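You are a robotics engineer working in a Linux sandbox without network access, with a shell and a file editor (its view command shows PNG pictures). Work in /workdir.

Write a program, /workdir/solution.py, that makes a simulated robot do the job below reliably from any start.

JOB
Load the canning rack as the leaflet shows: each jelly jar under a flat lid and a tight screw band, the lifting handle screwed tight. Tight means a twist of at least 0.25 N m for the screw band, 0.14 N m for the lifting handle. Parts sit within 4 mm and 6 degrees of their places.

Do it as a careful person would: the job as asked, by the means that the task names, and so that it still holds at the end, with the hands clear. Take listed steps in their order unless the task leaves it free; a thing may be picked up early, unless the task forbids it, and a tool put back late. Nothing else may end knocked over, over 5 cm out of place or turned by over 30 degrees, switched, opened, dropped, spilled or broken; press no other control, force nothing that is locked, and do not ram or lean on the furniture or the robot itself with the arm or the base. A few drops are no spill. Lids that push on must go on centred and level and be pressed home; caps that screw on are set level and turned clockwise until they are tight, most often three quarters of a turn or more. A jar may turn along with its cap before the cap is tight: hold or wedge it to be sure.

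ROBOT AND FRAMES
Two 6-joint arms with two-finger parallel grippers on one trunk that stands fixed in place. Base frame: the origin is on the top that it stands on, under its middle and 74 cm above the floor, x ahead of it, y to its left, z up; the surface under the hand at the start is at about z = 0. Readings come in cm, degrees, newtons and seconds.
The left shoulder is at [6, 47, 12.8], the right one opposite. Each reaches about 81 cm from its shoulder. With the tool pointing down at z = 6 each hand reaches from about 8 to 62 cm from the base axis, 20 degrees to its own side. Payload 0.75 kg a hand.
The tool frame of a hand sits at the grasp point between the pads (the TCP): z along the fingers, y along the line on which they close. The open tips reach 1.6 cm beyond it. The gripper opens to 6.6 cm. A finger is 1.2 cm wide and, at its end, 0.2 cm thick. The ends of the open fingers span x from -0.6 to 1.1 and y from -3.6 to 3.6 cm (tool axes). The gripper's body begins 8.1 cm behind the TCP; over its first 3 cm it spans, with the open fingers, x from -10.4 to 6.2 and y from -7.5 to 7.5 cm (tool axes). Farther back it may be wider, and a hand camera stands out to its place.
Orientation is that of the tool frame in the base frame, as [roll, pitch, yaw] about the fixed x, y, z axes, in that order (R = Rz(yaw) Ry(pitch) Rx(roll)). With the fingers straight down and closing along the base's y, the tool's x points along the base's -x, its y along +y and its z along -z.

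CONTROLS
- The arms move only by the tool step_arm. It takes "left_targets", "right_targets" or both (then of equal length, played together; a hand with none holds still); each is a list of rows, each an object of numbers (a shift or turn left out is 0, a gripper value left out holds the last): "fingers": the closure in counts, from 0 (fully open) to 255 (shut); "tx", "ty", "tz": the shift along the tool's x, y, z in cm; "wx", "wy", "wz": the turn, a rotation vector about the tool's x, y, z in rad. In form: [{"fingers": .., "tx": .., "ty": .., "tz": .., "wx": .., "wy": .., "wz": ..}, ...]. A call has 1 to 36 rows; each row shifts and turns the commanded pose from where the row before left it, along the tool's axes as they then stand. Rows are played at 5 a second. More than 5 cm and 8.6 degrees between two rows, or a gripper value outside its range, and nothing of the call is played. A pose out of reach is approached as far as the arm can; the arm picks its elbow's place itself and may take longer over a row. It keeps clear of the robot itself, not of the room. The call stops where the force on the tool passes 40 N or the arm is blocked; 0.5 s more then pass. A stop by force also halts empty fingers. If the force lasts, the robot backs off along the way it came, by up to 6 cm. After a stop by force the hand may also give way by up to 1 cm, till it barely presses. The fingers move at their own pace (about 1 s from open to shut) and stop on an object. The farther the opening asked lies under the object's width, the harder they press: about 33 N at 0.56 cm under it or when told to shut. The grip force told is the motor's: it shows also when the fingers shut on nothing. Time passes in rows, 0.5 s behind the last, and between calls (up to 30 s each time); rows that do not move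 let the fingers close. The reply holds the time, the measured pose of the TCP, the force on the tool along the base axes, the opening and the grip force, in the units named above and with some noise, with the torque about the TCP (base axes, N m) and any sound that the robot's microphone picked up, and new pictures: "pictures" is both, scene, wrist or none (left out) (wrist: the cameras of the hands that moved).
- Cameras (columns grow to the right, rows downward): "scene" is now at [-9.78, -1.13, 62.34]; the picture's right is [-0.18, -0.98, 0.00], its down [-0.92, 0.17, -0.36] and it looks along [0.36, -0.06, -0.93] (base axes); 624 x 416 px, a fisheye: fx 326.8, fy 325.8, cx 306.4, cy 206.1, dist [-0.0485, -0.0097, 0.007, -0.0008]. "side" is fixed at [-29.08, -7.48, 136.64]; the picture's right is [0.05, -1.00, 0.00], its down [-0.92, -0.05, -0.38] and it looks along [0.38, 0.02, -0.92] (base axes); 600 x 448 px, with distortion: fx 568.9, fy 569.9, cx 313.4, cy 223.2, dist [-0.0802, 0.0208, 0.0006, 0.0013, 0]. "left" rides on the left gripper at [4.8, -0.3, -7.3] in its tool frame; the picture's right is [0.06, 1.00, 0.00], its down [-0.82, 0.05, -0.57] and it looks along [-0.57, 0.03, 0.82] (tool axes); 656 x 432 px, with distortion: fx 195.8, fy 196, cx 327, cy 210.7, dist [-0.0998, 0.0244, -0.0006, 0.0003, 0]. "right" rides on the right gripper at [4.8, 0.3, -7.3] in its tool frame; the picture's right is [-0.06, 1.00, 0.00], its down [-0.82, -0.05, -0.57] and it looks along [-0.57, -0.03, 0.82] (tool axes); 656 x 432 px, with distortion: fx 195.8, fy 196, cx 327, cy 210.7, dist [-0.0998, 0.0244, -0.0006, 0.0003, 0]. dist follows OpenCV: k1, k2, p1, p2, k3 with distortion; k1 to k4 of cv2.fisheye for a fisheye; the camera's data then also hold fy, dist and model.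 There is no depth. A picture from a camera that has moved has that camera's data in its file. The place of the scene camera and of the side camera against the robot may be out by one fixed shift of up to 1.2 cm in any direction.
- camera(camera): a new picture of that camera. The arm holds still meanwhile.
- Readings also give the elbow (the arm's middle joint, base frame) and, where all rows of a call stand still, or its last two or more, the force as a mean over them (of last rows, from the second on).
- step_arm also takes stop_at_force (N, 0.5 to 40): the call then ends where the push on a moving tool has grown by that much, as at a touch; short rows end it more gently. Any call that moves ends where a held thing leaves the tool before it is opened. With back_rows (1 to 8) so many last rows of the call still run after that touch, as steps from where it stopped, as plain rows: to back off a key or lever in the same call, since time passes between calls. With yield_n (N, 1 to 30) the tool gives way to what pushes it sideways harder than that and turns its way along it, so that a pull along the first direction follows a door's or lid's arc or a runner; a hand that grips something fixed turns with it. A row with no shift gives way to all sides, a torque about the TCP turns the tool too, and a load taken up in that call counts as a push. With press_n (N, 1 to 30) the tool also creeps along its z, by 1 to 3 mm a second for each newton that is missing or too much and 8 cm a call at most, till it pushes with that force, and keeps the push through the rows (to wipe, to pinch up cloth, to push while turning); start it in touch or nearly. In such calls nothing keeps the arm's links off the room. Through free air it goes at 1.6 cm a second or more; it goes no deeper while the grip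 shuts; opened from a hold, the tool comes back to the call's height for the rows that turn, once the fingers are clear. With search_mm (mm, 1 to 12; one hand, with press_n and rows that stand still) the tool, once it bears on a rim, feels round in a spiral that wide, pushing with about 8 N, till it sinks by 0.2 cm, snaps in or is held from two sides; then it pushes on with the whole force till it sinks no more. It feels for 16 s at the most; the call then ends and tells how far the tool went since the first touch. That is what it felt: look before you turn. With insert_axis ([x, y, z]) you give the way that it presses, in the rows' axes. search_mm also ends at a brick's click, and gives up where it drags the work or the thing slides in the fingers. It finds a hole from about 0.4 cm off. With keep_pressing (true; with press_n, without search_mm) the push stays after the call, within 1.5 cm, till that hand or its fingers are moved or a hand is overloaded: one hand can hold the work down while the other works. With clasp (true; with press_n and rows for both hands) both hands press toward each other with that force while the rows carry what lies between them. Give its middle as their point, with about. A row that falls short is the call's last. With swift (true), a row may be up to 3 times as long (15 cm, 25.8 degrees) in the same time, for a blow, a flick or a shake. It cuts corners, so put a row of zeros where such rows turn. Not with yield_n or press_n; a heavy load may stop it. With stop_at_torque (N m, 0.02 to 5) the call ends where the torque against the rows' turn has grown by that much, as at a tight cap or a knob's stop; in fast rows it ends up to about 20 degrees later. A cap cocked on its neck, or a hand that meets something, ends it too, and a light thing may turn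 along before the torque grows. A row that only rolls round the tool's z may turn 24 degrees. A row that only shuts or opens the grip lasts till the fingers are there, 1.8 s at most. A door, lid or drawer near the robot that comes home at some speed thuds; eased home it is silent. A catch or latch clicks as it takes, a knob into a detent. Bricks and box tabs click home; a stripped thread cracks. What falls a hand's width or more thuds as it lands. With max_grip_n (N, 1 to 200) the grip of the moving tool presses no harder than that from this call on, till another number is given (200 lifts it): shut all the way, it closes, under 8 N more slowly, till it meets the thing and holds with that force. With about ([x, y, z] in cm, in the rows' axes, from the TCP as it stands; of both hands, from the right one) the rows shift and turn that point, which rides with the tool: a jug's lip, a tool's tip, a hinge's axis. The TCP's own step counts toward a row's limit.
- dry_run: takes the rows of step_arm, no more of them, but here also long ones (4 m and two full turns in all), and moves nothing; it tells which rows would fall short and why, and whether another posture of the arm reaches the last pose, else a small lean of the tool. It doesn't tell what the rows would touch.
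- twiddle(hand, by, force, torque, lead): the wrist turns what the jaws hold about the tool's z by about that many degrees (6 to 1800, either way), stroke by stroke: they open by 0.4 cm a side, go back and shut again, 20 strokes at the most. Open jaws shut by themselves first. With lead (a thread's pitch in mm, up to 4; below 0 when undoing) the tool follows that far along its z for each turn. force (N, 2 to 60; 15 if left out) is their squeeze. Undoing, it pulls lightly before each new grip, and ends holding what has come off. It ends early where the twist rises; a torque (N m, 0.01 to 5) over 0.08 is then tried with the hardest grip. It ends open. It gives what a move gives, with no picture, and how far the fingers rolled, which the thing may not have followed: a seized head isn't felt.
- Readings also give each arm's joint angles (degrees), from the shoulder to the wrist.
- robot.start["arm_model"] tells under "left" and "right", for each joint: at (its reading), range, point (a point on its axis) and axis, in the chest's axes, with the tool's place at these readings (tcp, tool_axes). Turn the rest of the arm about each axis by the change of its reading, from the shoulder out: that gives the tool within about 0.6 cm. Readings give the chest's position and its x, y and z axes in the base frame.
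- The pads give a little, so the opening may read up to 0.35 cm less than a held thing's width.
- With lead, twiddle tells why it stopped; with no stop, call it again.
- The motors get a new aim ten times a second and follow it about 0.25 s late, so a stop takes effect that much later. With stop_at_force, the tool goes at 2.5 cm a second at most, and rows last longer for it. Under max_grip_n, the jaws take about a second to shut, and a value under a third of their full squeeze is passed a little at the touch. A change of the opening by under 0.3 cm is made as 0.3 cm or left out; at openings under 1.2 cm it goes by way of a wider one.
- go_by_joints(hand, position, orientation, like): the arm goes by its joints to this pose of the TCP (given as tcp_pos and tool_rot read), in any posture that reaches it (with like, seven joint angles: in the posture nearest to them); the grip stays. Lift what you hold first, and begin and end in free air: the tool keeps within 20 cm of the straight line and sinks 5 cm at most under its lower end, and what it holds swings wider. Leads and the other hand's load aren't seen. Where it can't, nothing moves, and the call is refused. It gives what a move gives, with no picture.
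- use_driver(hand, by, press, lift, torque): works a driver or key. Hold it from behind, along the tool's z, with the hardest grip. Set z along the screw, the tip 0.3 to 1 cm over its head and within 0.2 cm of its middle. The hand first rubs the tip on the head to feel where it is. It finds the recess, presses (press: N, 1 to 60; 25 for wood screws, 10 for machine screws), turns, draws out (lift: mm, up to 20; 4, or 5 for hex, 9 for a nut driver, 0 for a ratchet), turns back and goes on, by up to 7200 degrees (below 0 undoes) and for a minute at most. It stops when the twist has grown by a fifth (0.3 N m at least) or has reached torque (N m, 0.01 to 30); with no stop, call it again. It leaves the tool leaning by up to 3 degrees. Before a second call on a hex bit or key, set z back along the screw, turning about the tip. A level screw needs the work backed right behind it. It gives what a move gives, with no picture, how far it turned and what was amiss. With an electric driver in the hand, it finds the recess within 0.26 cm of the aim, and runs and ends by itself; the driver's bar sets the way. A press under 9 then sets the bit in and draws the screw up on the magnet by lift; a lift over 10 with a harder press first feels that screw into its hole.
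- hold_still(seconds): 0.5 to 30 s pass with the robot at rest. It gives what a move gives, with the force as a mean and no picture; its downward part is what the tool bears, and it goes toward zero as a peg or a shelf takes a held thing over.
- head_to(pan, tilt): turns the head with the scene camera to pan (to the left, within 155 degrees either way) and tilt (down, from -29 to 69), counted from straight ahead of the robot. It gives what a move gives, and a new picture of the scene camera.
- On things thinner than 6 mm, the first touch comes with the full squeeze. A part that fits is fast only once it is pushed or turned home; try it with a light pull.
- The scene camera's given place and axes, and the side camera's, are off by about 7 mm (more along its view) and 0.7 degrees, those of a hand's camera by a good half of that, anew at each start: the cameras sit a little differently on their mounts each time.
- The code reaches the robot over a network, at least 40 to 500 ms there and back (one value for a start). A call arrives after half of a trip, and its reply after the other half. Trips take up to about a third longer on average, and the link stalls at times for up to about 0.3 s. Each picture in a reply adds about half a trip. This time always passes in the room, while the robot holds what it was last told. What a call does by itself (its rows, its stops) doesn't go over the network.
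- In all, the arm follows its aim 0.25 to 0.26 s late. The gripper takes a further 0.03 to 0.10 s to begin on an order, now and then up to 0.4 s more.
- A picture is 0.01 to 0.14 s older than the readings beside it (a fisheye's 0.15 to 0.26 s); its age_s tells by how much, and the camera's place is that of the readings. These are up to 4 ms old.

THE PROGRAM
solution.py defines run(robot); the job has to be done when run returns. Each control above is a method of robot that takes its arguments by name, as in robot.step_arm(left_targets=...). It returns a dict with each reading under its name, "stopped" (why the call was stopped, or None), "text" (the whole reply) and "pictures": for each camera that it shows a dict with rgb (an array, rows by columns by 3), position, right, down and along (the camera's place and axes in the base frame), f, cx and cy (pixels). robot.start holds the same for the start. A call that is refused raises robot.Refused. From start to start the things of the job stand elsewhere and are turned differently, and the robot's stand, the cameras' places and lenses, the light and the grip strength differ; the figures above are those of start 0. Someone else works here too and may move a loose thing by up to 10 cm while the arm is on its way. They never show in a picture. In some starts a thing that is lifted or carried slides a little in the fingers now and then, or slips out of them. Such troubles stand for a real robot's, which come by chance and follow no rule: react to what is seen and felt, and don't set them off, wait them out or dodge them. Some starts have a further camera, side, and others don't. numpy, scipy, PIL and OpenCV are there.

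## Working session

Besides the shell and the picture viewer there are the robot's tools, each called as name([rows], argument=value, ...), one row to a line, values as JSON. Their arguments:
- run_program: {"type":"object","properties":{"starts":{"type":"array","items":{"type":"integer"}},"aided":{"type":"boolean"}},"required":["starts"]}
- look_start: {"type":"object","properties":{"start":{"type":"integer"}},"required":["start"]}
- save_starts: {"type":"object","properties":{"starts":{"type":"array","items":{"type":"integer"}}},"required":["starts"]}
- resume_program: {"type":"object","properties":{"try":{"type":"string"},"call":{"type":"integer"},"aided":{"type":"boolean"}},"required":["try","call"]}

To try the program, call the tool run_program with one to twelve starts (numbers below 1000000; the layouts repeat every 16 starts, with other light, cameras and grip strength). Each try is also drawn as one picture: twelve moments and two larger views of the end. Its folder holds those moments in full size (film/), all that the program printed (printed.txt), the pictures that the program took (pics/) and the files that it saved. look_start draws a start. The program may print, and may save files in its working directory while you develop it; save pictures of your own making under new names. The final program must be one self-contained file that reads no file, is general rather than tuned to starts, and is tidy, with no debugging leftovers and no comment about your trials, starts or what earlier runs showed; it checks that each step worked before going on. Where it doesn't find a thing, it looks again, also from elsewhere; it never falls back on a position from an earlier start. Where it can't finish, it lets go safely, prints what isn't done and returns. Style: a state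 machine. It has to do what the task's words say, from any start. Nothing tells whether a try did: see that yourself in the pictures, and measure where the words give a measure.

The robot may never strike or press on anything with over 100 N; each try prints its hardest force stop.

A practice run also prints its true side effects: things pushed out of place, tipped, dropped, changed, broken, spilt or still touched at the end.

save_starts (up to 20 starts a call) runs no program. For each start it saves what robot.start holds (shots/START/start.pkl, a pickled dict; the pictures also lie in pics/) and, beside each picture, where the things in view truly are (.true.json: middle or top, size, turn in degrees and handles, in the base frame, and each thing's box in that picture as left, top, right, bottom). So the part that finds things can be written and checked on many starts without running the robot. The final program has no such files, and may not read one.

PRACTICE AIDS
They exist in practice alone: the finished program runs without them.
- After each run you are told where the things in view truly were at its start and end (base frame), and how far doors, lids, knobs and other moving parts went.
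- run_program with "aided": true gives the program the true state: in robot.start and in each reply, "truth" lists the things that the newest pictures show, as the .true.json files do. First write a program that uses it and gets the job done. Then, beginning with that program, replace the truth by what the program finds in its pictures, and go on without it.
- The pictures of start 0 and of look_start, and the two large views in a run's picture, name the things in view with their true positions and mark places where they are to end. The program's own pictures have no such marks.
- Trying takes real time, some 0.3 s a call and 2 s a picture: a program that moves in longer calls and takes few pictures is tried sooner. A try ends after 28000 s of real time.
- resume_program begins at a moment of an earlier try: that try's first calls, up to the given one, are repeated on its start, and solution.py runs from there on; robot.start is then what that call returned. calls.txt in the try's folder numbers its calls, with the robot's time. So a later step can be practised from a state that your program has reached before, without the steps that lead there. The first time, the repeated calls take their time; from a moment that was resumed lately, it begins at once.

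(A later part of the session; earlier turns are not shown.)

```bash
cd /workdir && sed -n 1,330p src/f_job.py
```

```text
# ---------------------------------------------------------------- the job

class Job:
    """The state machine: each state is a method that returns the next state."""

    def __init__(self, robot):
        self.robot = robot
        self.calibration = Calibration()
        self.arms = [Arm(robot, side, self.calibration) for side in ("left", "right")]
        self.room = Room(self.calibration, self.arms)
        self.calibrated, self.tight, self.rounds = set(), set(), Counter()
        self.arm = self.thing = self.number = self.unchecked = None
        self.troubles = self.fumbles = self.progress = self.idle = 0
        self.state = self.survey

    def step(self):
        try:
            self.state = self.state()
        except (Trouble, ValueError, self.robot.Refused) as trouble:
            print(f"{self.state.__name__}: {trouble}")
            self.troubles, self.idle = self.troubles + 1, self.idle + 3
            self.room.mishaps += [arm.model.tool(arm.goal) for arm in self.arms]
            self.state = self.recover
        self.idle += 1
        if len(self.room.racked) + len(self.tight) > self.progress:
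            self.progress, self.idle = len(self.room.racked) + len(self.tight), 0
            self.room.mishaps.clear()
        if self.state and self.idle > PATIENCE:
            self.state = self.give_up

    # ------------------------------------------------------------ getting about

    def other(self, arm):
        return self.arms[arm is self.arms[0]]

    def nearest(self, point):
        return min(self.arms, key=lambda arm: gap(arm.shoulder, point))

    def cruising_height(self, arm):
        depth = TIP if arm.load is None else max(TIP, -(outline_of(arm.load) @ arm.R[2]).min())
        return self.room.ceiling() + 1.5 + depth

    def room_along(self, arm, path):
        other, poses = self.other(arm), [arm.model.tool(q) for q in path]
        tree = cKDTree(arm_shape(other, other.p, other.R))
        between = min(tree.query(arm_shape(arm, *pose), distance_upper_bound=5)[0].min() for pose in poses)
        return min(self.room.clearance(arm, poses, load=arm.load), between - 1)

    def clearest(self, arm, ways):
        """The first of some ways that has room enough, or else the one with the most."""
        rooms = []
        for way in ways:
            rooms.append(self.room_along(arm, way))
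            if rooms[-1] > 1.4:
                return way
        if max(rooms) < -0.5:
            raise Trouble(f"the {arm.side} hand finds no clear way")
        return ways[np.argmax(rooms)]

    def rise(self, arm, height):
        above = at_height(arm.p, height)
        if arm.p[2] < height - 0.5:
            arm.move(above, arm.eased(above, arm.R))

    def travel(self, arm, p, R):
        """Takes a hand that points down up, over everything and down to a pose."""
        height = self.cruising_height(arm)
        self.rise(arm, height)
        over = at_height(p, max(p[2], height))
        R_over, detour = arm.eased(over, R), []
        for end, turned in ((arm.p, arm.R), (over, R)):
            point = arm.polar(arm.bearing(end), 30, max(end[2], 16))
            detour += arm.arc(point, turned, detour[-1] if detour else None)
        path = self.clearest(arm, [arm.arc(over, R_over), detour + arm.arc(over, R_over, detour[-1])])
        arm.follow(path + (arm.line(p, arm.eased(p, R), 1.5, path[-1]) if p[2] < over[2] else []))

    def swing(self, arm, p, R):
        """Changes between upright and slanting poses, by way of a higher one if need be."""
        ways = [arm.swing(p, R)]
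        for height in (26, 36):
            for bearing in (arm.bearing(p), arm.bearing(arm.p)):
                for end, turned in ((arm.p, arm.R), (p, R)):
                    first = arm.swing(arm.polar(bearing, 35, height), rot_z(bearing - arm.bearing(end)) @ turned)
                    ways.append(first + arm.swing(p, R, first[-1]))
        ways = ways[:1] + [way for way in ways[1:] if np.all(way > JOINT_LOW - 0.05) and np.all(way < JOINT_HIGH + 0.05)]
        arm.follow(self.clearest(arm, ways))

    def park(self, arm):
        p, R = arm.polar(0, 28, 22), facing(0)
        if lean(-arm.R[:, 2]) > 42 * DEG or abs(arm.q[3]) > 60 * DEG:
            self.rise(arm, 16)
            self.swing(arm, p, R)
        elif np.linalg.norm(arm.p - p) > 2 or angle_between(arm.R, R) > 10 * DEG:
            self.travel(arm, p, R)

    def take_over(self, arm):
        self.park(self.other(arm))
        self.arm = arm
        return arm

    def withdraw(self, arm, distance, opening=FULL_OPENING):
        """Opens the hand and draws it back along its fingers."""
        arm.release(opening)
        arm.move(arm.p - distance * arm.R[:, 2], arm.R, step=0.8)

    # ------------------------------------------------------------ looking

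    def scan(self, point):
        """Looks with the nearest hand for parts round a point of the table."""
        arm = self.take_over(self.nearest(point))
        bearing, radius = arm.bearing(point), gap(point, arm.shoulder)
        for reach in (radius - 8, radius - 18, radius - 28):
            p, R = arm.polar(bearing, np.clip(reach, 24, 48), 21), facing(bearing, 25 * DEG * (radius < 28))
            if self.room.clearance(arm, [(p, R)], load=arm.load) > 1.5:
                self.travel(arm, p, R)
                return self.room.refresh(arm.look(), point)
        return []

    def spot_again(self, arm, thing):
        """Measures a loose part where it was last seen; None if it is no longer there."""
        seen = self.room.refresh(arm.look(), thing.middle)
        return next((other for other in seen if other.kind is thing.kind and gap(other.middle, thing.middle) < 4), None)

    def view_place(self, arm, number):
        """Looks at a place of the rack from beside it, so that nothing held hides it; also tells if the rack was seen."""
        for turn in np.array([160, -160, 120, -120, 80, -80]) * DEG:
            target = self.room.place(number)
            heading = arm.bearing(target) + turn
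            p, R = at_height(target + 4.5 * towards(heading), self.cruising_height(arm) + 1.5), facing(heading)
            if self.room.clearance(arm, [(p, arm.eased(p, R))], load=arm.load) > 1:
                self.travel(arm, p, R)
                view = arm.look()
                self.calibration.loosen_rack(0.15, 0.5 * DEG)
                yield view, arm.check_rack(view)

    def see_part(self, arm, kind, number):
        """Measures a part in the rack and notes where it is; None if it isn't there."""
        for tries, (view, _) in enumerate(islice(self.view_place(arm, number), 3)):
            guess = Thing(kind, at_height(self.room.place(number), (TOUCH_Z[kind] + SEAT_Z[kind]) / 2))
            thing = measure(view, guess, free_height=kind in (BAND, HANDLE), spread=1.0 + 0.6 * tries)
            if thing is not None and (kind is LID or gap(thing.p, guess.p) < 0.7):
                self.room.record(number, thing)
                return thing
        return None

    def see_load(self, arm, view):
        if not arm.still_holds():
            raise Trouble(f"the {arm.load.kind.name} has left the fingers")
        arm.load = measure_held(view, arm.load, arm.p, arm.R)

    # ------------------------------------------------------------ gripping and setting down

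    def grip(self, arm, kind, p, R, width):
        """Lines the hand up with a grip, goes in along the fingers and closes them."""
        arm.settle(p - R[:, 2] * ((p - arm.p) @ R[:, 2]), R, across=0.12, along=0.5)
        if arm.creep(p, R, R[:, 2], step=0.6) > 0.35:
            raise Trouble(f"the fingers met something at the {kind.name}")
        arm.close_on(kind, width)

    def lift(self, arm, thing):
        """Takes up a part that has just been gripped, and so drawn between the fingers."""
        load = thing.relative(arm.p, arm.R)
        arm.load, self.fumbles = Thing(load.kind, load.p * [1, 0, 1], unit(load.axis * [1, 0, 1])), 0
        arm.move(arm.p + 2 * UP, arm.R, step=0.7)

    def set_down(self, arm, point, heading, entry):
        """Lowers the load onto point, lined up from the height entry on."""
        self.travel(arm, *pose_for(arm.load, at_height(point, entry + 1.5), heading))
        if arm.load.kind is not LID:
            self.see_load(arm, arm.look())
        p, R = pose_for(arm.load, at_height(point, entry + 0.5), heading)
        arm.move(p, R, step=0.5)
        arm.settle(p, R)
        if arm.creep(*pose_for(arm.load, point - 0.1 * UP, heading), -UP, step=0.45) > 0.6:
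            raise Trouble(f"the {arm.load.kind.name} does not come down")

    def let_go(self, arm, kind):
        self.withdraw(arm, kind.height - kind.grip + TIP + 1)

    def regrip(self, thing, liked):
        """Takes hold of a part in the rack from above."""
        arm, kind = self.take_over(self.nearest(thing.p)), thing.kind
        self.unchecked = kind, self.number
        plan = self.room.plan_heading(arm, hold_of(kind), thing.p, liked, spare=-0.5)
        if plan is None:
            raise Trouble(f"the {kind.name} in the rack cannot be gripped")
        p, R = pose_for(hold_of(kind), thing.p, plan[1])
        self.travel(arm, entry_of(kind, p, R), R)
        self.grip(arm, kind, p, R, kind.width)

    def wind_back(self, arm, kind, axis):
        """Grips a part that is being screwed on anew, crosswise to the last grip so as to centre it."""
        arm.release(min(kind.width + 1.5, FULL_OPENING))
        arm.settle(at_height(axis, SEAT_Z[kind] + kind.grip + 0.3), facing(arm.heading), across=0.15, along=0.25)
        arm.roll_to(arm.aim[5] - 270 * DEG)
        arm.close_on(kind, kind.width)

    # ------------------------------------------------------------ states: taking stock

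    def survey(self):
        """Finds the rack, the loose parts and what else stands about, with the arms out of the way."""
        for arm in sorted(self.arms, key=lambda arm: -arm.sign * arm.p[1]):
            self.park(arm)
        scene = View(self.robot.head_to(pan=(0, 12, -12)[self.troubles % 3], tilt=62)["pictures"]["scene"])
        rack, ready = find_rack(scene), len(self.calibrated) == 2
        if rack is None and not ready:
            raise Trouble("the rack is not to be seen")
        if rack is not None and gap(rack, self.calibration.rack) > 4:
            self.calibration.put_rack(rack)
        elif rack is not None and ready:
            scene.p += self.calibration.rack - rack
        self.room.survey(scene)
        if not ready:
            return self.calibrate
        return self.choose if self.room.complete() else self.search

    def calibrate(self):
        """Lets each hand look at the rack's holes and at its own fingers."""
        for arm in sorted(set(self.arms) - self.calibrated, key=lambda arm: gap(arm.shoulder, self.calibration.rack)):
            self.take_over(arm)
            views, sightings = [], 0
            for short, aside, z, turn, pitch in CALIBRATION_POSES:
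                rack = self.calibration.rack
                bearing = arm.bearing(rack)
                p = arm.polar(bearing, min(gap(rack, arm.shoulder), 52) - short, z) + aside * towards(bearing + np.pi / 2)
                self.travel(arm, p, facing(bearing + turn * DEG, pitch * DEG))
                views.append(arm.look())
                sightings += arm.check_rack(views[-1])
                if sightings >= 4 and arm.model.add_fingers(views, arm.opening):
                    self.calibrated.add(arm)
                    break
            else:
                raise Trouble(f"the {arm.side} hand does not see the rack well")
        return self.survey

    def search(self):
        """Goes over the table with the hand cameras till all parts are found."""
        for y in (0, 20, 40, 60, -20, -40, -60):
            for x in (2, 21, 40, 56):
                if not self.room.complete() and all(gap((x, y), arm.shoulder) > 12 for arm in self.arms):
                    self.scan(np.array([x, y, 0.0]))
        return self.choose

    def inspect(self):
        """Checks the place of the rack that was last worked on."""
        kind, number = self.unchecked
        holder = next((arm for arm in self.arms if arm.load is not None), None)
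        seen = self.see_part(self.take_over(holder or self.nearest(self.room.place(number))), kind, number)
        self.unchecked, self.number = None, number
        if seen is None:
            self.tight.discard((kind, number))
            if self.room.racked.pop((kind, number), None) is not None:
                raise Trouble(f"the {kind.name} is not in its place")
        elif kind is LID and gap(seen.p, self.room.part(JAR, number).p) > 0.33:
            return self.take_lid_off
        elif seen.p[2] > SEAT_Z[kind] + 0.25:
            self.tight.discard((kind, number))
        return self.choose

    # ------------------------------------------------------------ states: what to do next

    def choose(self):
        """Picks the next step in the leaflet's order."""
        if self.unchecked:
            return self.inspect
        for arm in self.arms:
            if arm.load is not None:
                self.take_over(arm)
                return self.deliver
        for kind in LEAFLET_ORDER:
            slack = [number for number in self.slack(kind) if (kind, number) in self.room.racked]
            for number in slack:
                self.thing, self.number = self.room.part(kind, number), number
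                if kind is HANDLE or (self.thing.p[2] > SEAT_Z[BAND] + 0.17 and self.rounds[number] < 2):
                    return self.take_hold
            if self.room.empty(kind):
                return self.assign(kind)
            if slack:
                self.number = slack[self.troubles % len(slack)]
                return self.tighten_band
        return self.finish

    def slack(self, kind):
        """The places where a part of this kind is yet to be screwed tight."""
        return [number for number in kind.places if kind in (BAND, HANDLE) and (kind, number) not in self.tight]

    def setters(self, kind, number):
        """The arms that can set a part on a place of the rack."""
        target = Thing(kind, at_height(self.room.place(number), TOUCH_Z[kind]))
        able = [arm for arm in self.arms if self.room.can_grip(arm, target)]
        return able or [self.nearest(target.p)]

    def assign(self, kind):
        """Pairs a loose part with an empty place, so that few parts have to change hands."""
        things, empty = self.room.loose(kind), self.room.empty(kind)
        if not things:
            raise Trouble(f"no {kind.name} is to be seen")
        if not things[0].upright:
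            self.thing, self.number = things[0], STUD
            return self.fetch_rod
        takers = [[arm for arm in self.arms if self.room.can_grip(arm, thing, spare=0)] for thing in things]
        setters = [self.setters(kind, number) for number in empty]
        cost = np.array([[gap(thing.p, self.calibration.rack) + (0 if set(take) & set(put) else 100 if take else 1000)
                          for put in setters] for thing, take in zip(things, takers)])
        pairs = zip(*linear_sum_assignment(cost))
        row, column = min(pairs, key=lambda pair: cost[pair] - 150 * (len(takers[pair[0]]) == 2))
        self.thing, self.number = things[row], empty[column]
        able = takers[row] or [arm for arm in self.arms if self.room.plan_grip(arm, self.thing)]
        if not able:
            return self.look_closer
        place = self.room.place(self.number)
        self.take_over(min(able, key=lambda arm: (arm not in setters[column], gap(arm.shoulder, place))))
        return self.fetch

    def look_closer(self):
        """Measures a part that seems to be out of reach."""
        if self.thing.measured:
            raise Trouble(f"the {self.thing.kind.name} cannot be gripped where it is")
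        self.scan(self.thing.middle)
        return self.lost_sight(self.thing)

    def lost_sight(self, thing):
        """The state to go on with after a part was not found where it was thought to be."""
        if thing in self.room.things:
            self.room.things.remove(thing)
            self.room.phantoms.append(thing)
            self.room.mishaps.append((self.arm.p, self.arm.R))
        return self.choose if self.room.complete() else self.survey
```

```bash
cd /workdir && sed -n 331,600p src/f_job.py
```

```text
    # ------------------------------------------------------------ states: carrying

    def fetch(self):
        """Picks up the chosen part, after seeing it twice in the same place."""
        arm, thing, liked = self.arm, self.thing, 0.0
        for looks in range(6):
            pose = self.room.plan_grip(arm, thing, liked) if thing.upright else None
            if pose is None:
                return self.choose
            entry, liked = entry_of(thing.kind, *pose), wrap(heading_of(-pose[1][:, 0]) - arm.bearing(thing.p))
            if looks > 1 and gap(entry, arm.p) < 0.8 and angle_between(pose[1], arm.R) < 5 * DEG:
                break
            height = entry[2] if looks else max(entry[2] + 2, self.cruising_height(arm))
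            self.travel(arm, at_height(entry, height), pose[1])
            before, thing = thing, self.spot_again(arm, thing)
            if thing is None:
                return self.lost_sight(before)
        else:
            raise Trouble(f"the hand does not get over the {thing.kind.name}")
        self.room.things.remove(thing)
        self.grip(arm, thing.kind, *pose, thing.kind.width)
        self.lift(arm, thing)
        return self.deliver

    def deliver(self):
        """Decides where the held part goes."""
        arm, kind = self.arm, self.arm.load.kind
        if lean(-arm.load.axis) > 45 * DEG:
            return self.stand_handle
        if self.number not in self.room.empty(kind):
            self.number = self.room.empty(kind)[0]
        askew = lean(-arm.load.axis) > (4 if kind in (BAND, HANDLE) else 12) * DEG
        early = any(self.room.empty(other) for other in LEAFLET_ORDER[:LEAFLET_ORDER.index(kind)])
        if askew or early or self.fumbles > 1 or arm not in self.setters(kind, self.number):
            return self.relay
        return self.put_in_rack

    def relay(self):
        """Sets the part down where the hand that is to rack it can take it straight from above."""
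        arm, kind = self.arm, self.arm.load.kind
        plan = self.room.plan_relay(arm, arm if arm in self.setters(kind, self.number) else self.other(arm))
        if plan is None:
            raise Trouble(f"there is no room to pass the {kind.name} on")
        spot, heading = plan
        self.set_down(arm, spot.p, heading, 0.3)
        self.room.things.append(spot)
        self.let_go(arm, kind)
        return self.choose

    def put_in_rack(self):
        """Sets the held part on its place in the rack, after a fresh look at that place."""
        arm, kind, number = self.arm, self.arm.load.kind, self.number
        below = {LID: JAR, BAND: LID}.get(kind)
        for view, rack_seen in self.view_place(arm, number):
            self.see_load(arm, view)
            seen = below and measure(view, self.room.part(below, number))
            if seen or (rack_seen and not below):
                break
        else:
            self.unchecked = below and (below, number)
            raise Trouble(f"the place for the {kind.name} is not to be seen")
        point = at_height(seen.p if below else self.room.place(number), TOUCH_Z[kind])
        if below:
            self.room.record(number, seen)
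        if kind is BAND and rack_seen:
            point = (point + at_height(self.room.part(JAR, number).p, TOUCH_Z[kind])) / 2
        liked = 160 * DEG if kind in (BAND, HANDLE) else wrap(arm.heading - arm.bearing(point))
        plan = self.room.plan_heading(arm, arm.load, point, liked, spare=-0.5)
        if plan is None:
            raise Trouble(f"the place for the {kind.name} is out of reach")
        self.unchecked = kind, number
        self.set_down(arm, point, plan[1], {JAR: CUP_Z, HANDLE: STUD_Z}.get(kind, TOUCH_Z[LID] + 0.3))
        self.room.record(number, Thing(kind, point))
        arm.load = None
        if kind in (BAND, HANDLE):
            return self.screw_band if kind is BAND else self.screw_handle
        self.let_go(arm, kind)
        return self.choose

    def take_lid_off(self):
        """Picks up a lid that lies off the middle of its jar, closing across the way it is off."""
        lid, jar = self.room.part(LID, self.number), self.room.part(JAR, self.number)
        liked = wrap(heading_of(lid.p - jar.p) - self.nearest(lid.p).bearing(lid.p), np.pi)
        self.regrip(lid, liked)
        del self.room.racked[LID, self.number]
        self.lift(self.arm, lid)
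        return self.put_in_rack

    def fetch_rod(self):
        """Picks up the lying handle by its rod, after seeing it twice in the same place."""
        handle, arms = self.thing, self.arms
        for looks in range(6):
            plan = self.room.plan_rod_grip(arms, handle)
            if plan is None:
                return self.choose if looks else self.look_closer
            arm, p, R = plan
            entry, arms = p - 3.5 * R[:, 2], [self.take_over(arm)]
            if looks > 1 and gap(entry, arm.p) < 0.8 and angle_between(R, arm.R) < 5 * DEG:
                break
            self.travel(arm, entry if looks else at_height(entry, 14.5), R)
            before, handle = handle, self.spot_again(arm, handle)
            if handle is None or handle.upright:
                return self.lost_sight(before)
        else:
            raise Trouble("the hand does not get over the handle")
        self.room.things.remove(handle)
        arm.set_fingers(ROD_OPENING)
        self.grip(arm, HANDLE, p, R, ROD_WIDTH)
        self.lift(arm, handle)
        return self.stand_handle

    def stand_handle(self):
        """Stands the handle on the table, so that it can be taken by its knob."""
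        arm = self.arm
        taker = arm if arm in self.setters(HANDLE, STUD) else self.other(arm)
        plan = self.room.plan_standing(arm, taker)
        if plan is None:
            raise Trouble("there is no room to stand the handle up")
        spot, p, R = plan
        heading = heading_of(R[:, 2]) + np.pi * (arm.load.axis[0] > 0)
        self.rise(arm, 17)
        self.swing(arm, p + 9 * UP, R)
        arm.move(p + 3 * UP, R)
        self.see_load(arm, arm.look())
        p, R = pose_for(arm.load, spot.p, heading)
        arm.move(p + 1.2 * UP, R)
        arm.settle(p + 1.2 * UP, R)
        arm.creep(p - 0.5 * UP, R, -UP, step=0.3)
        self.room.things.append(spot)
        self.withdraw(arm, 6)
        self.park(arm)
        return self.choose

    # ------------------------------------------------------------ states: screwing

    def take_hold(self):
        """Grips a band or the handle in the rack again, with the wrist wound back."""
        self.regrip(self.thing, 160 * DEG)
        return self.screw_band if self.thing.kind is BAND else self.screw_handle

    def screw_band(self):
        """Runs a band down its thread with one hand, pressing so that the jar does not turn along."""
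        arm, axis = self.arm, self.room.part(BAND, self.number).p
        self.rounds[self.number] += 1
        for stroke in range(3):
            if stroke:
                self.wind_back(arm, BAND, axis)
            for roll in np.linspace(arm.aim[5], JOINT_HIGH[5], 4)[1:]:
                arm.screw(axis, roll, 7.0)
        self.withdraw(arm, 2.5)
        return self.choose

    def tighten_band(self):
        """One hand holds the jar while the other twists its band tight."""
        number = self.number
        self.unchecked = BAND, number
        band = self.see_part(self.take_over(self.nearest(self.room.place(number))), BAND, number)
        plan = band and self.room.plan_two_hands(band.p)
        if plan is None:
            raise Trouble("there is no way to hold the jar and its band")
        (holder, *hold), (turner, heading, elevation) = plan
        point, slips = at_height(band.p, TURN_Z), 0
        self.park(self.arm)
        self.reach_in(holder, JAR, *side_pose(at_height(band.p, HOLD_Z), *hold))
        self.reach_in(turner, BAND, *side_pose(point, heading + SWEEP, elevation))
        for sweeps in range(MAX_SWEEPS):
            if sweeps:
                turner.release()
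                turner.follow([turner.model.joints(*side_pose(point, heading + turn, elevation)) for turn in (0, SWEEP)])
                self.grip(turner, BAND, *side_pose(point, heading + SWEEP, elevation), BAND.width)
            held, turned = self.twist_against(holder, turner, point, heading, elevation)
            slips += held + turned > 0.85 * (HOLDER_TWIST + TURNER_TWIST)
            if (held > HOLDER_TWIST and turned > TURNER_TWIST) or slips == 3:
                self.tight.add((BAND, number))
                break
        for arm in (turner, holder):
            self.withdraw(arm, 6)
            self.park(arm)
        if (BAND, number) not in self.tight:
            raise Trouble("the band does not get tight")
        return self.choose

    def reach_in(self, arm, kind, p, R):
        high, behind, near, _ = way_in(p, R)
        self.swing(arm, *high)
        arm.move(*behind)
        arm.move(*near, step=1.0)
        self.grip(arm, kind, p, R, kind.width)

    def twist_against(self, holder, turner, point, heading, elevation):
        """One short sweep of the turning hand; the greatest twists that the two hands then feel against each other."""
        twists = []
        for turn in np.linspace(SWEEP, -SWEEP, 5)[1:]:
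            holder.read(turner.follow([turner.model.joints(*side_pose(point, heading + turn, elevation))], 2, free=False))
            twists.append((-holder.twist, turner.twist))
            if -holder.twist > HOLDER_TWIST and turner.twist > TURNER_TWIST:
                return twists[-1]
        return max(twists, key=sum)

    def screw_handle(self):
        """Screws the handle onto the stud till the twist rises, then pressing so that the rack does not turn along."""
        arm, axis, stiff = self.arm, self.room.place(STUD), 0
        for _ in range(MAX_HANDLE_STEPS):
            if arm.aim[5] > JOINT_HIGH[5] - 3 * DEG:
                self.wind_back(arm, HANDLE, axis)
            roll = min(arm.aim[5] + (7 if stiff else 14) * DEG, JOINT_HIGH[5])
            arm.screw(axis, roll, FIRM_PRESS + stiff if stiff else LIGHT_PRESS)
            stiff = stiff + 1 if arm.twist > 0.6 * HANDLE_TWIST else 0
            if arm.twist > HANDLE_TWIST or (stiff > 3 and arm.twist > 0.75 * HANDLE_TWIST):
                self.tight.add((HANDLE, STUD))
                self.withdraw(arm, 3.5)
                return self.choose
            if stiff > 5:
                break
        raise Trouble("the handle does not get tight")

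    # ------------------------------------------------------------ states: ending, well or not

    def recover(self):
        """Frees the hands that carry nothing, then starts again from a fresh look at the table."""
        for arm in sorted(self.arms, key=lambda arm: -arm.p[2]):
            arm.relax()
            if arm.load is not None and arm.still_holds():
                self.fumbles += 1
            elif arm.p[2] < self.room.ceiling() + TIP + 1 or arm.opening < FULL_OPENING - 0.3:
                self.withdraw(arm, 6 if lean(-arm.R[:, 2]) > 12 * DEG else 3)
                self.park(arm)
        return self.survey

    def finish(self):
        for arm in self.arms:
            self.park(arm)
        print("The rack is loaded.")

    def give_up(self):
        """Sets down what is held, clears the hands and tells what is left to do."""
        for arm in self.arms:
            for step in (self.set_aside, self.clear_hand):
                try:
                    step(arm)
                except (Trouble, ValueError) as trouble:
                    print(f"give_up: {trouble}")
        for kind in LEAFLET_ORDER:
            if self.room.empty(kind) or self.slack(kind):
                print(f"Not done: {kind.name}s: {len(self.room.empty(kind))} not in place, {len(self.slack(kind))} not tight.")

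    def set_aside(self, arm):
        """Lowers a load, as it is held, onto a free spot of the table."""
        for spot in self.room.free_spots(arm.load.kind, [arm])[:1] if arm.load else ():
            self.park(arm)
            R = facing(arm.bearing(spot.p))
            p = at_height(spot.p, -(outline_of(arm.load) @ R[2]).min())
            self.travel(arm, p + 1.5 * UP, R)
            arm.creep(p - 0.3 * UP, R, -UP, step=0.4)

    def clear_hand(self, arm):
        self.withdraw(arm, 4)
        self.park(arm)


def run(robot):
    job = Job(robot)
    while job.state:
        job.step()
```

```bash
cd /workdir && for f in dev/log.py dev/harness.py dev/cfg.py dev/cheat.py dev/evals.py dev/data.py dev/vm.py dev/show.py dev/load.py; do echo "#### $f"; cat $f; done
```

```text
#### dev/log.py


# ================================================================ DEV HARNESS
import pickle, time, traceback, io, copy
np.set_printoptions(precision=2, suppress=True, linewidth=200)
class Logged:
    def __init__(s, robot, n=0):
        s._r = robot; s.start = robot.start; s.Refused = robot.Refused; s._f = open('log.pkl', 'wb'); s.n = n
        s.truth = robot.start.get('truth'); s.time = 0; s.note('start', {}, robot.start)
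    def note(s, name, k, o):
        if o:
            o = {a: b for a, b in o.items() if a != 'text'}
            o['pictures'] = {c: {a: b for a, b in p.items() if a != 'rgb'} for c, p in (o.get('pictures') or {}).items()}
        pickle.dump((name, k, o, s.n), s._f); s._f.flush()
    def __getattr__(s, n):
        if n.startswith('__'): raise AttributeError(n)
        def f(**k):
            o = getattr(s._r, n)(**k); s.n += 1; s.note(n, k, o); s.time = o.get('time', s.time); s.last = o
            if o.get('pictures'): s.truth = o.get('truth')
            odd = {x: o[x] for x in o if x not in ('text', 'pictures', 'truth', 'stopped') and not x.startswith(('left_', 'right_', 'chest', 'head', 'time')) and 'joints allow' not in x}
            if odd or o.get('stopped'): print('      !', s.n, o.get('stopped'), odd)
            return o
        return f
def readlog(d):
    out = []
    with open(d + '/log.pkl', 'rb') as f:
        while True:
            try: out.append(pickle.load(f))
            except (EOFError, pickle.UnpicklingError): return out
#### dev/harness.py
RESUME = None
VERBOSE = True
STOP_AT = None
G = {}
def say(*a):
    if VERBOSE: print('   ', G['robot'].n, *a)
def plain(t): return None if t is None else (t.kind.name, t.p.copy(), t.axis.copy())
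KIND = {k.name: k for k in (JAR, LID, BAND, HANDLE)}
def unplain(t): return None if t is None else Thing(KIND[t[0]], t[1], t[2])
def freeze(v, job):
    if isinstance(v, Thing): return ('@thing', plain(v), next((i for i, t in enumerate(job.room.things) if t is v), None))
    if isinstance(v, Kind): return ('@kind', v.name)
    if isinstance(v, Arm): return ('@arm', job.arms.index(v))
    if callable(v) and hasattr(v, '__self__'): return ('@state', v.__name__)
    if isinstance(v, (list, set, tuple)): return ('@' + type(v).__name__, [freeze(x, job) for x in v])
    if isinstance(v, dict): return ('@dict', [(freeze(a, job), freeze(b, job)) for a, b in v.items()])
    return v
def thaw(v, job, things=None):
    if not (isinstance(v, tuple) and v and isinstance(v[0], str) and v[0][0] == '@'): return v
    t = v[0][1:]
    if t == 'thing': return things[v[2]] if things and v[2] is not None else unplain(v[1])
    if t == 'kind': return KIND[v[1]]
    if t == 'arm': return job.arms[v[1]]
    if t == 'state': return getattr(job, v[1])
    if t == 'dict': return {thaw(a, job, things): thaw(b, job, things) for a, b in v[1]}
    return dict(list=list, set=set, tuple=tuple)[t](thaw(x, job, things) for x in v[1])
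def snapshot(job):
    f = lambda o, skip: {k: freeze(v, job) for k, v in vars(o).items() if k not in skip and not isinstance(v, View)}
    return dict(job=f(job, ('robot', 'calibration', 'arms', 'room')), room=f(job.room, ('calibration',)), cal=(job.calibration.x.copy(), job.calibration.P.copy()),
                arms=[f(a, ('robot', 'model')) for a in job.arms], mounts=[(a.model.mount_p, a.model.mount_R) for a in job.arms], start=G['start'])
def restore(robot, path):
    st = pickle.load(open(path, 'rb')); now = robot.start; robot.start = G['start'] = st['start']; job = Job(robot)
    job.calibration.x, job.calibration.P = st['cal']
    for k, v in st['room'].items(): setattr(job.room, k, thaw(v, job))
    for k, v in st['job'].items(): setattr(job, k, thaw(v, job, job.room.things))
    for a, d, m in zip(job.arms, st['arms'], st['mounts']):
        for k, v in d.items(): setattr(a, k, thaw(v, job))
        a.model.mount_p, a.model.mount_R = m; a.read(now)
    robot.n = int(path.split('_')[-1][:-4]); return job
_look = Arm.look
def look(arm):
    v = _look(arm); v.n = arm.robot.n; v.truth = arm.robot.truth
    import sys as _s; tag = _s._getframe(1).f_code.co_name
    arm.robot.note('view', dict(tag=tag, state=G['job'].state.__name__, side=arm.side, p=v.p, R=v.R, tool=(arm.p, arm.R), opening=arm.opening, q=arm.q, x=arm.model.calibration.x.copy(),
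                                mount=arm.model.mount(), load=plain(arm.load), number=G['job'].number), None)
    return v
Arm.look = look
_check = Arm.check_rack
def check_rack(arm, view):
    ok = _check(arm, view); c = arm.model.calibration
    arm.robot.note('placed', dict(p=view.p, R=view.R, tool=(arm.p, arm.R), ok=ok, x=c.x.copy()), None)
    say('rack', ok, c.rack[:2], '%.1f' % (c.rack_turn / DEG)); return ok
Arm.check_rack = check_rack
_settle = Arm.settle
def settle(arm, p, R, *a, **k):
    n, e0 = arm.robot.n, arm.p - p; _settle(arm, p, R, *a, **k)
    say('settle', arm.side, p, 'from', e0, 'to', arm.p - p, 'tilt %.1f' % (angle_between(R, arm.R) / DEG), 'calls', arm.robot.n - n)
Arm.settle = settle
_creep = Arm.creep
def creep(arm, p, R, *a, **k):
    ok = _creep(arm, p, R, *a, **k); say('creep', ok, p, 'miss', arm.p - p, 'F', arm.force); return ok
Arm.creep = creep
_fingers = Arm.set_fingers
def set_fingers(arm, opening, **k):
    p = arm.p; _fingers(arm, opening, **k)
    if opening < 1: say('grip', arm.side, arm.opening, arm.robot.last[arm.side + '_gripper_force'], 'moved', arm.p - p, 'M', arm.moment)
Arm.set_fingers = set_fingers
def run(robot):
    robot = G['robot'] = Logged(robot)
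    G['start'] = {k: ({c: dict(p, rgb=p['rgb'][:4, :4]) for c, p in v.items()} if k == 'pictures' else v) for k, v in robot.start.items()}
    job = G['job'] = restore(robot, RESUME) if RESUME else Job(robot)
    if RESUME and 'prepare' in globals(): prepare(job)
    while job.state:
        name = job.state.__name__
        if name not in ('choose',):
            print(robot.n, 't=%.0f' % robot.time, name, job.arm and job.arm.side, job.thing and job.thing.kind.name, job.number, flush=True)
        pickle.dump(snapshot(job), open('state_%d.pkl' % robot.n, 'wb'))
        if STOP_AT and STOP_AT(job): print('STOP_AT'); return
        try:
            job.step()
        except Exception:
            print(traceback.format_exc()); return
    print('END calls', robot.n, 'time', robot.time, 'troubles', job.troubles)
#### dev/cfg.py
_roll = Arm.roll_to
def roll_to(arm, angle):
    _roll(arm, angle); say('roll q6 %.0f' % (arm.q[5] / DEG), arm.p, 'F', arm.force, 'M', arm.moment, 'open', arm.opening)
Arm.roll_to = roll_to
_bear = Arm.bear_down
def bear_down(arm, f):
    p = arm.p; _bear(arm, f); say('bear', p, '->', arm.p, 'F', arm.force)
Arm.bear_down = bear_down
_follow = Arm.follow
def follow(arm, path, rest=0, free=True):
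    r = _follow(arm, path, rest, free)
    if rest == 2: say('two hands', arm.moment, r[G['job'].other(arm).side + '_moment'], 'F', arm.force)
    return r
Arm.follow = follow
MAX_TROUBLES = 4
MAX_STROKES = 6
#### dev/cheat.py
NAMES = {'homemade jelly jar': JAR, 'flat lid': LID, 'screw band': BAND, 'lifting handle': HANDLE}
def thing_from(t):
    k = NAMES[t['name']]; c = np.array(t['centre'])
    if t['tilt'] > 20 and k is not HANDLE: say('TILTED', t['name'], t['centre'], t['tilt'])
    if t['tilt'] > 45 and t['tilt'] < 135: ax = towards(t['yaw'] * DEG); return Thing(k, c - ax * k.height / 2, ax)
    return Thing(k, at_height(c, (t['foot_top_z'][0] + c[2] - k.height / 2) / 2))
def true(name): return [t for t in G['robot'].truth if t['name'] == name]
def find_rack(view):
    t = true('canning rack')[0]; c = G['job'].calibration
    if not G['job'].calibrated:
        c.x[c.RACK] = [*t['centre'][:2], wrap(t['yaw'] * DEG, np.pi / 2)]; c.P[c.RACK, c.RACK] = np.array([.03, .03, .3 * DEG]) ** 2
    return np.array(t['centre'])
def find_scenery(view, room):
    out = []
    for t in G['robot'].truth:
        a = t['yaw'] * DEG; u = towards(a); n = towards(a + np.pi / 2); c = np.array(t['centre'])
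        if t['name'] == 'leaflet':
            if n[0] < 0: n = -n
            out += [(*(c + u * s + n * (-9.65 + d + 1.5))[:2], 1.7, h) for s in np.arange(-20, 21, 2) for d, h in ((0, 6), (2, 12), (4, 18), (6, 27))]
        if t['name'] == 'lid board': out += [(*(c + u * s)[:2], 3.1, 0.7) for s in np.arange(-13, 14, 2)]
    return out
def find_things(view, room, centre, half):
    out = [thing_from(t) for t in G['robot'].truth if t['name'] in NAMES]
    return [t for t in out if gap(t.middle, room.calibration.rack) > 10.5 and np.all(np.abs(t.middle[:2] - centre[:2]) < half)]
def measure(view, thing, free_height=False):
    T = [t for t in G['robot'].truth if NAMES.get(t['name']) is thing.kind and gap(t['centre'], thing.middle) < 2]
    if not T: return None
    t = min(T, key=lambda t: gap(t['centre'], thing.middle)); say('truth', t['name'], t['centre'], 'yaw', t['yaw'], 'tilt', t['tilt'], 'expected', thing.middle); return thing_from(t)
def measure_held(view, arm):
    w = arm.load.carried(arm.p, arm.R)
    T = [t for t in G['robot'].truth if NAMES.get(t['name']) is w.kind and np.linalg.norm(t['centre'] - w.middle) < 3]
    if not T: return None
    d = arm.R.T @ (T[0]['centre'] - w.middle); say('held off', d, 'tilt', T[0]['tilt'], 'vs %.1f' % (lean(w.axis) / DEG))
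    return Thing(w.kind, arm.load.p + d * [1, 0, 1] * (np.abs(d) > 0.2), arm.load.axis)
#### dev/evals.py
# Room.survey / Room.refresh on recorded pictures
exec(open('/workdir/dev/show.py').read())
from collections import defaultdict
which=sys.argv[1]; pat=sys.argv[2] if len(sys.argv)>2 else '/workdir/runs/018_*'
class FA:
    def __init__(s,y): s.shoulder=np.array([6,y,12.8]); s.p=np.array([34,y,22.]); s.R=facing(0); s.load=None
D=defaultdict(list); t0=time.time(); n=0; SC={}
def items():
    if which=='shots':
        for d in sorted(glob.glob('/workdir/shots/1[01][0-9]')):
            st=pickle.load(open(d+'/start.pkl','rb')); f=glob.glob(d+'/pics/*scene.true.json')[0]
            yield f,View(st['pictures']['scene']),json.load(open(f))['things'],None
        return
    for r in all_records(pat):
        if r['tag']=='scene' or r['tag'] in('spot_again','scan') and which=='hand':
            if r['run'].endswith('018_start103') and r['n']>726 and which=='hand': continue
            yield r['file'],view_of(r),r['truth'],r
for f,v,T,r in items():
    n+=1; rk=[t for t in T if t['name']=='canning rack']; rack=np.array(rk[0]['centre']) if rk else np.array([*r['x'][38:40],0])
    cal=Calibration(); cal.x[38:41]=[*rack[:2],rk[0]['yaw']*DEG if rk else r['x'][40]]; room=Room(cal,[FA(47),FA(-47)])
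    true=[thing_from(t) for t in T if t['name'] in NAMES]
    for t in true:
        if gap(t.middle,rack)<10 and t.upright: room.record(min(t.kind.places,key=lambda k:gap(room.place(k),t.p)),t)
    true=[t for t in true if gap(t.middle,rack)>=10]
    scene=r is None or r['tag']=='scene'
    if scene:
        g=find_rack(v); D['rack'].append((gap(g,rack) if g is not None else 99,1))
        if D['rack'][-1][0]>3: print('RACK',f,g,rack)
        elif g is not None: v.p=v.p+at_height(rack,0)-g
        room.survey(v); found=room.things; SC[r and r['run']]=room.scenery
        if which=='hand': continue
        sc=np.array(room.scenery); lf=[t for t in T if t['name']=='leaflet']
        if lf:
            lf=lf[0]; a=lf['yaw']*DEG; nn=towards(a+np.pi/2); nn*=np.sign(nn[0]); ft=sc[sc[:,3]==6,:2]-np.array(lf['centre'][:2])
            if len(ft):
                al=ft@towards(a)[:2]; D['leaf'].append((np.abs(ft@nn[:2]+9.65-1.5).max(),np.ptp(al)))
                if D['leaf'][-1][0]>2 or abs(al.min()+21)>3 or abs(al.max()-21)>3: print('LEAF',f[-40:],D['leaf'][-1],al.min(),al.max())
            else: print('no leaflet',f)
    else:
        tg=target(r); centre=tg.middle if tg else r['tool'][0]; room.scenery=SC[r['run']]; room.due=lambda k:9
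        found=room.refresh(v,centre)
    used=[]
    for t in true:
        m=[x for x in found if x.kind is t.kind and gap(x.middle,t.middle)<3.5]; used+=m
        key=t.kind.name+('' if scene else ' target' if gap(t.middle,centre)<1 else ' other')
        if m: D[key].append((gap(m[0].middle,t.middle),m[0].score))
        if m and (m[0].axis@t.axis<0.98 or abs(m[0].p[2]-t.p[2])>.45): print('POSE',f[-32:],key,t.p,t.axis,m[0].p,m[0].axis,'%.2f'%m[0].score)
        if not m and (scene or gap(t.middle,centre)<13 and v.shows(t)): print('MISS',f[-32:],key,t.middle)
    for x in found:
        if x not in used: D['false '+x.kind.name].append((x.score,x.score)); print('FALSE',f[-32:],x.kind.name,x.middle,'%.2f'%x.score)
print(n,'views %.1f s each'%((time.time()-t0)/n))
for k in sorted(D): x=np.array(D[k]); print(k,len(x),'err',np.percentile(x[:,0],[50,90,100]),'score',np.percentile(x[:,1],[0,10,50,100]))
#### dev/data.py
import sys, os, glob, json, pickle
sys.path.insert(0,'/workdir')
exec(open('/workdir/core.py').read()); exec(open('/workdir/dev/log.py').read())
NAMES = {'homemade jelly jar': JAR, 'flat lid': LID, 'screw band': BAND, 'lifting handle': HANDLE}
KIND = {k.name: k for k in (JAR, LID, BAND, HANDLE)}
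def records(d):
    """one dict per picture taken in a run"""
    L = readlog(d); files = sorted(glob.glob(d + '/pics/*.png'), key=lambda f: (int(os.path.basename(f).split('_')[0]), f))
    files = [f for f in files if not os.path.basename(f).startswith('000_')]
    out = []; i = 0; x = None
    for name, k, o, n in L[1:]:
        if name == 'view':
            out[-1].update(k); x = k['x']; continue
        if name == 'placed':
            out[-1].update(k); x = k['x']; continue
        if o and o.get('pictures'):
            for cam, pic in o['pictures'].items():
                f = files[i]; i += 1
                assert f.endswith(cam + '.png'), (f, cam, n)
                out.append(dict(file=f, cam=cam, pic=pic, truth=o.get('truth'), n=n, run=d, tag='scene' if cam == 'scene' else None, x=x))
    return out
def view_of(r):
    pic = dict(r['pic'], rgb=cv2.imread(r['file'])[..., ::-1]); v = View(pic)
    if 'p' in r:
        v.p, v.R = r['p'], r['R']; p, R = r['mount']
        for solid in finger_solids(r['opening']):
            corners = np.clip(v.pixels((solid - p) @ R), -3000, 3000).astype(np.int32)
            cv2.fillConvexPoly(v.blind, cv2.convexHull(corners), 1.0)
    v.truth = r['truth']; return v
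def all_records(pattern='/workdir/runs/018_*'):
    return [r for d in sorted(glob.glob(pattern)) for r in records(d)]
if __name__ == '__main__':
    from collections import Counter
    R = all_records(); print(len(R)); print(Counter((r['tag'], r.get('state'), r.get('load') and r['load'][0]) for r in R))
    print(R[0]['truth'][:3]); print([t['name'] for t in R[0]['truth']])
#### dev/vm.py
exec(open('/workdir/dev/show.py').read())
fs=[]
for k,a in enumerate(sys.argv[1:]):
    d,n=a.split(':'); r=[r for r in records('/workdir/runs/'+d) if os.path.basename(r['file']).startswith(n)][0]; v=view_of(r)
    t=target(r); print(a,t.kind.name,t.p,'coarse',[(x.kind.name,x.middle.round(1),round(x.score,2)) for x in find_things(v,t.middle,8)]); m=measure(v,t); print('   fine',m and (m.p,m.score))
    f='/tmp/s%d.png'%k; cv2.imwrite(f,np.hstack([v.rgb[...,::-1].astype(np.uint8),painted(v)])); fs.append(f)
mont(fs,2,0.75)
#### dev/show.py
import subprocess,sys
exec(open('/workdir/dev/data.py').read().split("if __name__")[0])
def mont(fs, cols=4, scale=0.7, out='/tmp/m.png'): subprocess.run(['python3','/workdir/mont.py',out,str(cols),str(scale)]+list(fs))
def painted(v):
    c=v.colours; out=np.zeros(v.rgb.shape,np.float32)
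    for m,col in ((c.table,(60,120,60)),(c.purple,(255,0,255)),(c.gold,(0,220,255)),(c.wood,(0,80,200)),(c.metal,(255,200,150)),(c.paper,(0,55,105))): out+=m[...,None]*np.array(col)
    return np.clip(out,0,255).astype(np.uint8)
def thing_from(t):
    k = NAMES[t['name']]; c = np.array(t['centre'])
    if 45 < t['tilt'] < 135: ax = towards(t['yaw'] * DEG); return Thing(k, c - ax * k.height / 2, ax)
    return Thing(k, at_height(c, (t['foot_top_z'][0] + c[2] - k.height / 2) / 2))
def target(r):
    """the true thing that a hand view was aimed at"""
    p,Rt=r['tool']; T=[thing_from(t) for t in r['truth'] if t['name'] in NAMES]
    if r['tag']=='spot_again': 
        t=min(T,key=lambda t:gap(t.middle,p)); return t if gap(t.middle,p)<4 else None
def overlay(v,things,f,zoom=4,half=70,col=(0,0,255)):
    c=v.project(things[0].middle).astype(int); im=np.pad(v.rgb[...,::-1].astype(np.uint8),((half,half),(half,half),(0,0)))
    c=np.clip(c,0,[v.rgb.shape[1]-1,v.rgb.shape[0]-1])
    im=cv2.resize(im[c[1]:c[1]+2*half,c[0]:c[0]+2*half],None,fx=zoom,fy=zoom,interpolation=cv2.INTER_CUBIC)
    for t,col in zip(things,((0,0,255),(255,255,0))):
        for q in (v.project(contour(t,v.p)[0])-c+half+0.5)*zoom: cv2.circle(im,(int(q[0]),int(q[1])),1,col,-1)
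    cv2.imwrite(f,im); return f
#### dev/load.py
import sys, os; sys.path.insert(0,'/workdir')
exec(open('/workdir/core.py').read()); exec(open('/workdir/dev/log.py').read()); exec(open('/workdir/dev/harness.py').read().split("_look = Arm.look")[0])
class FakeRobot:
    class Refused(Exception): pass
def job_at(d, n):
    L = readlog(d); r = FakeRobot()
    cur = dict(L[0][2])
    for name,k,o,m in L:
        if o and m <= n and 'left_tcp_pos' in o: cur = dict(cur, **o)
    r.start = cur
    job = restore(r, '%s/state_%d.pkl' % (d, n)); return job, L
```

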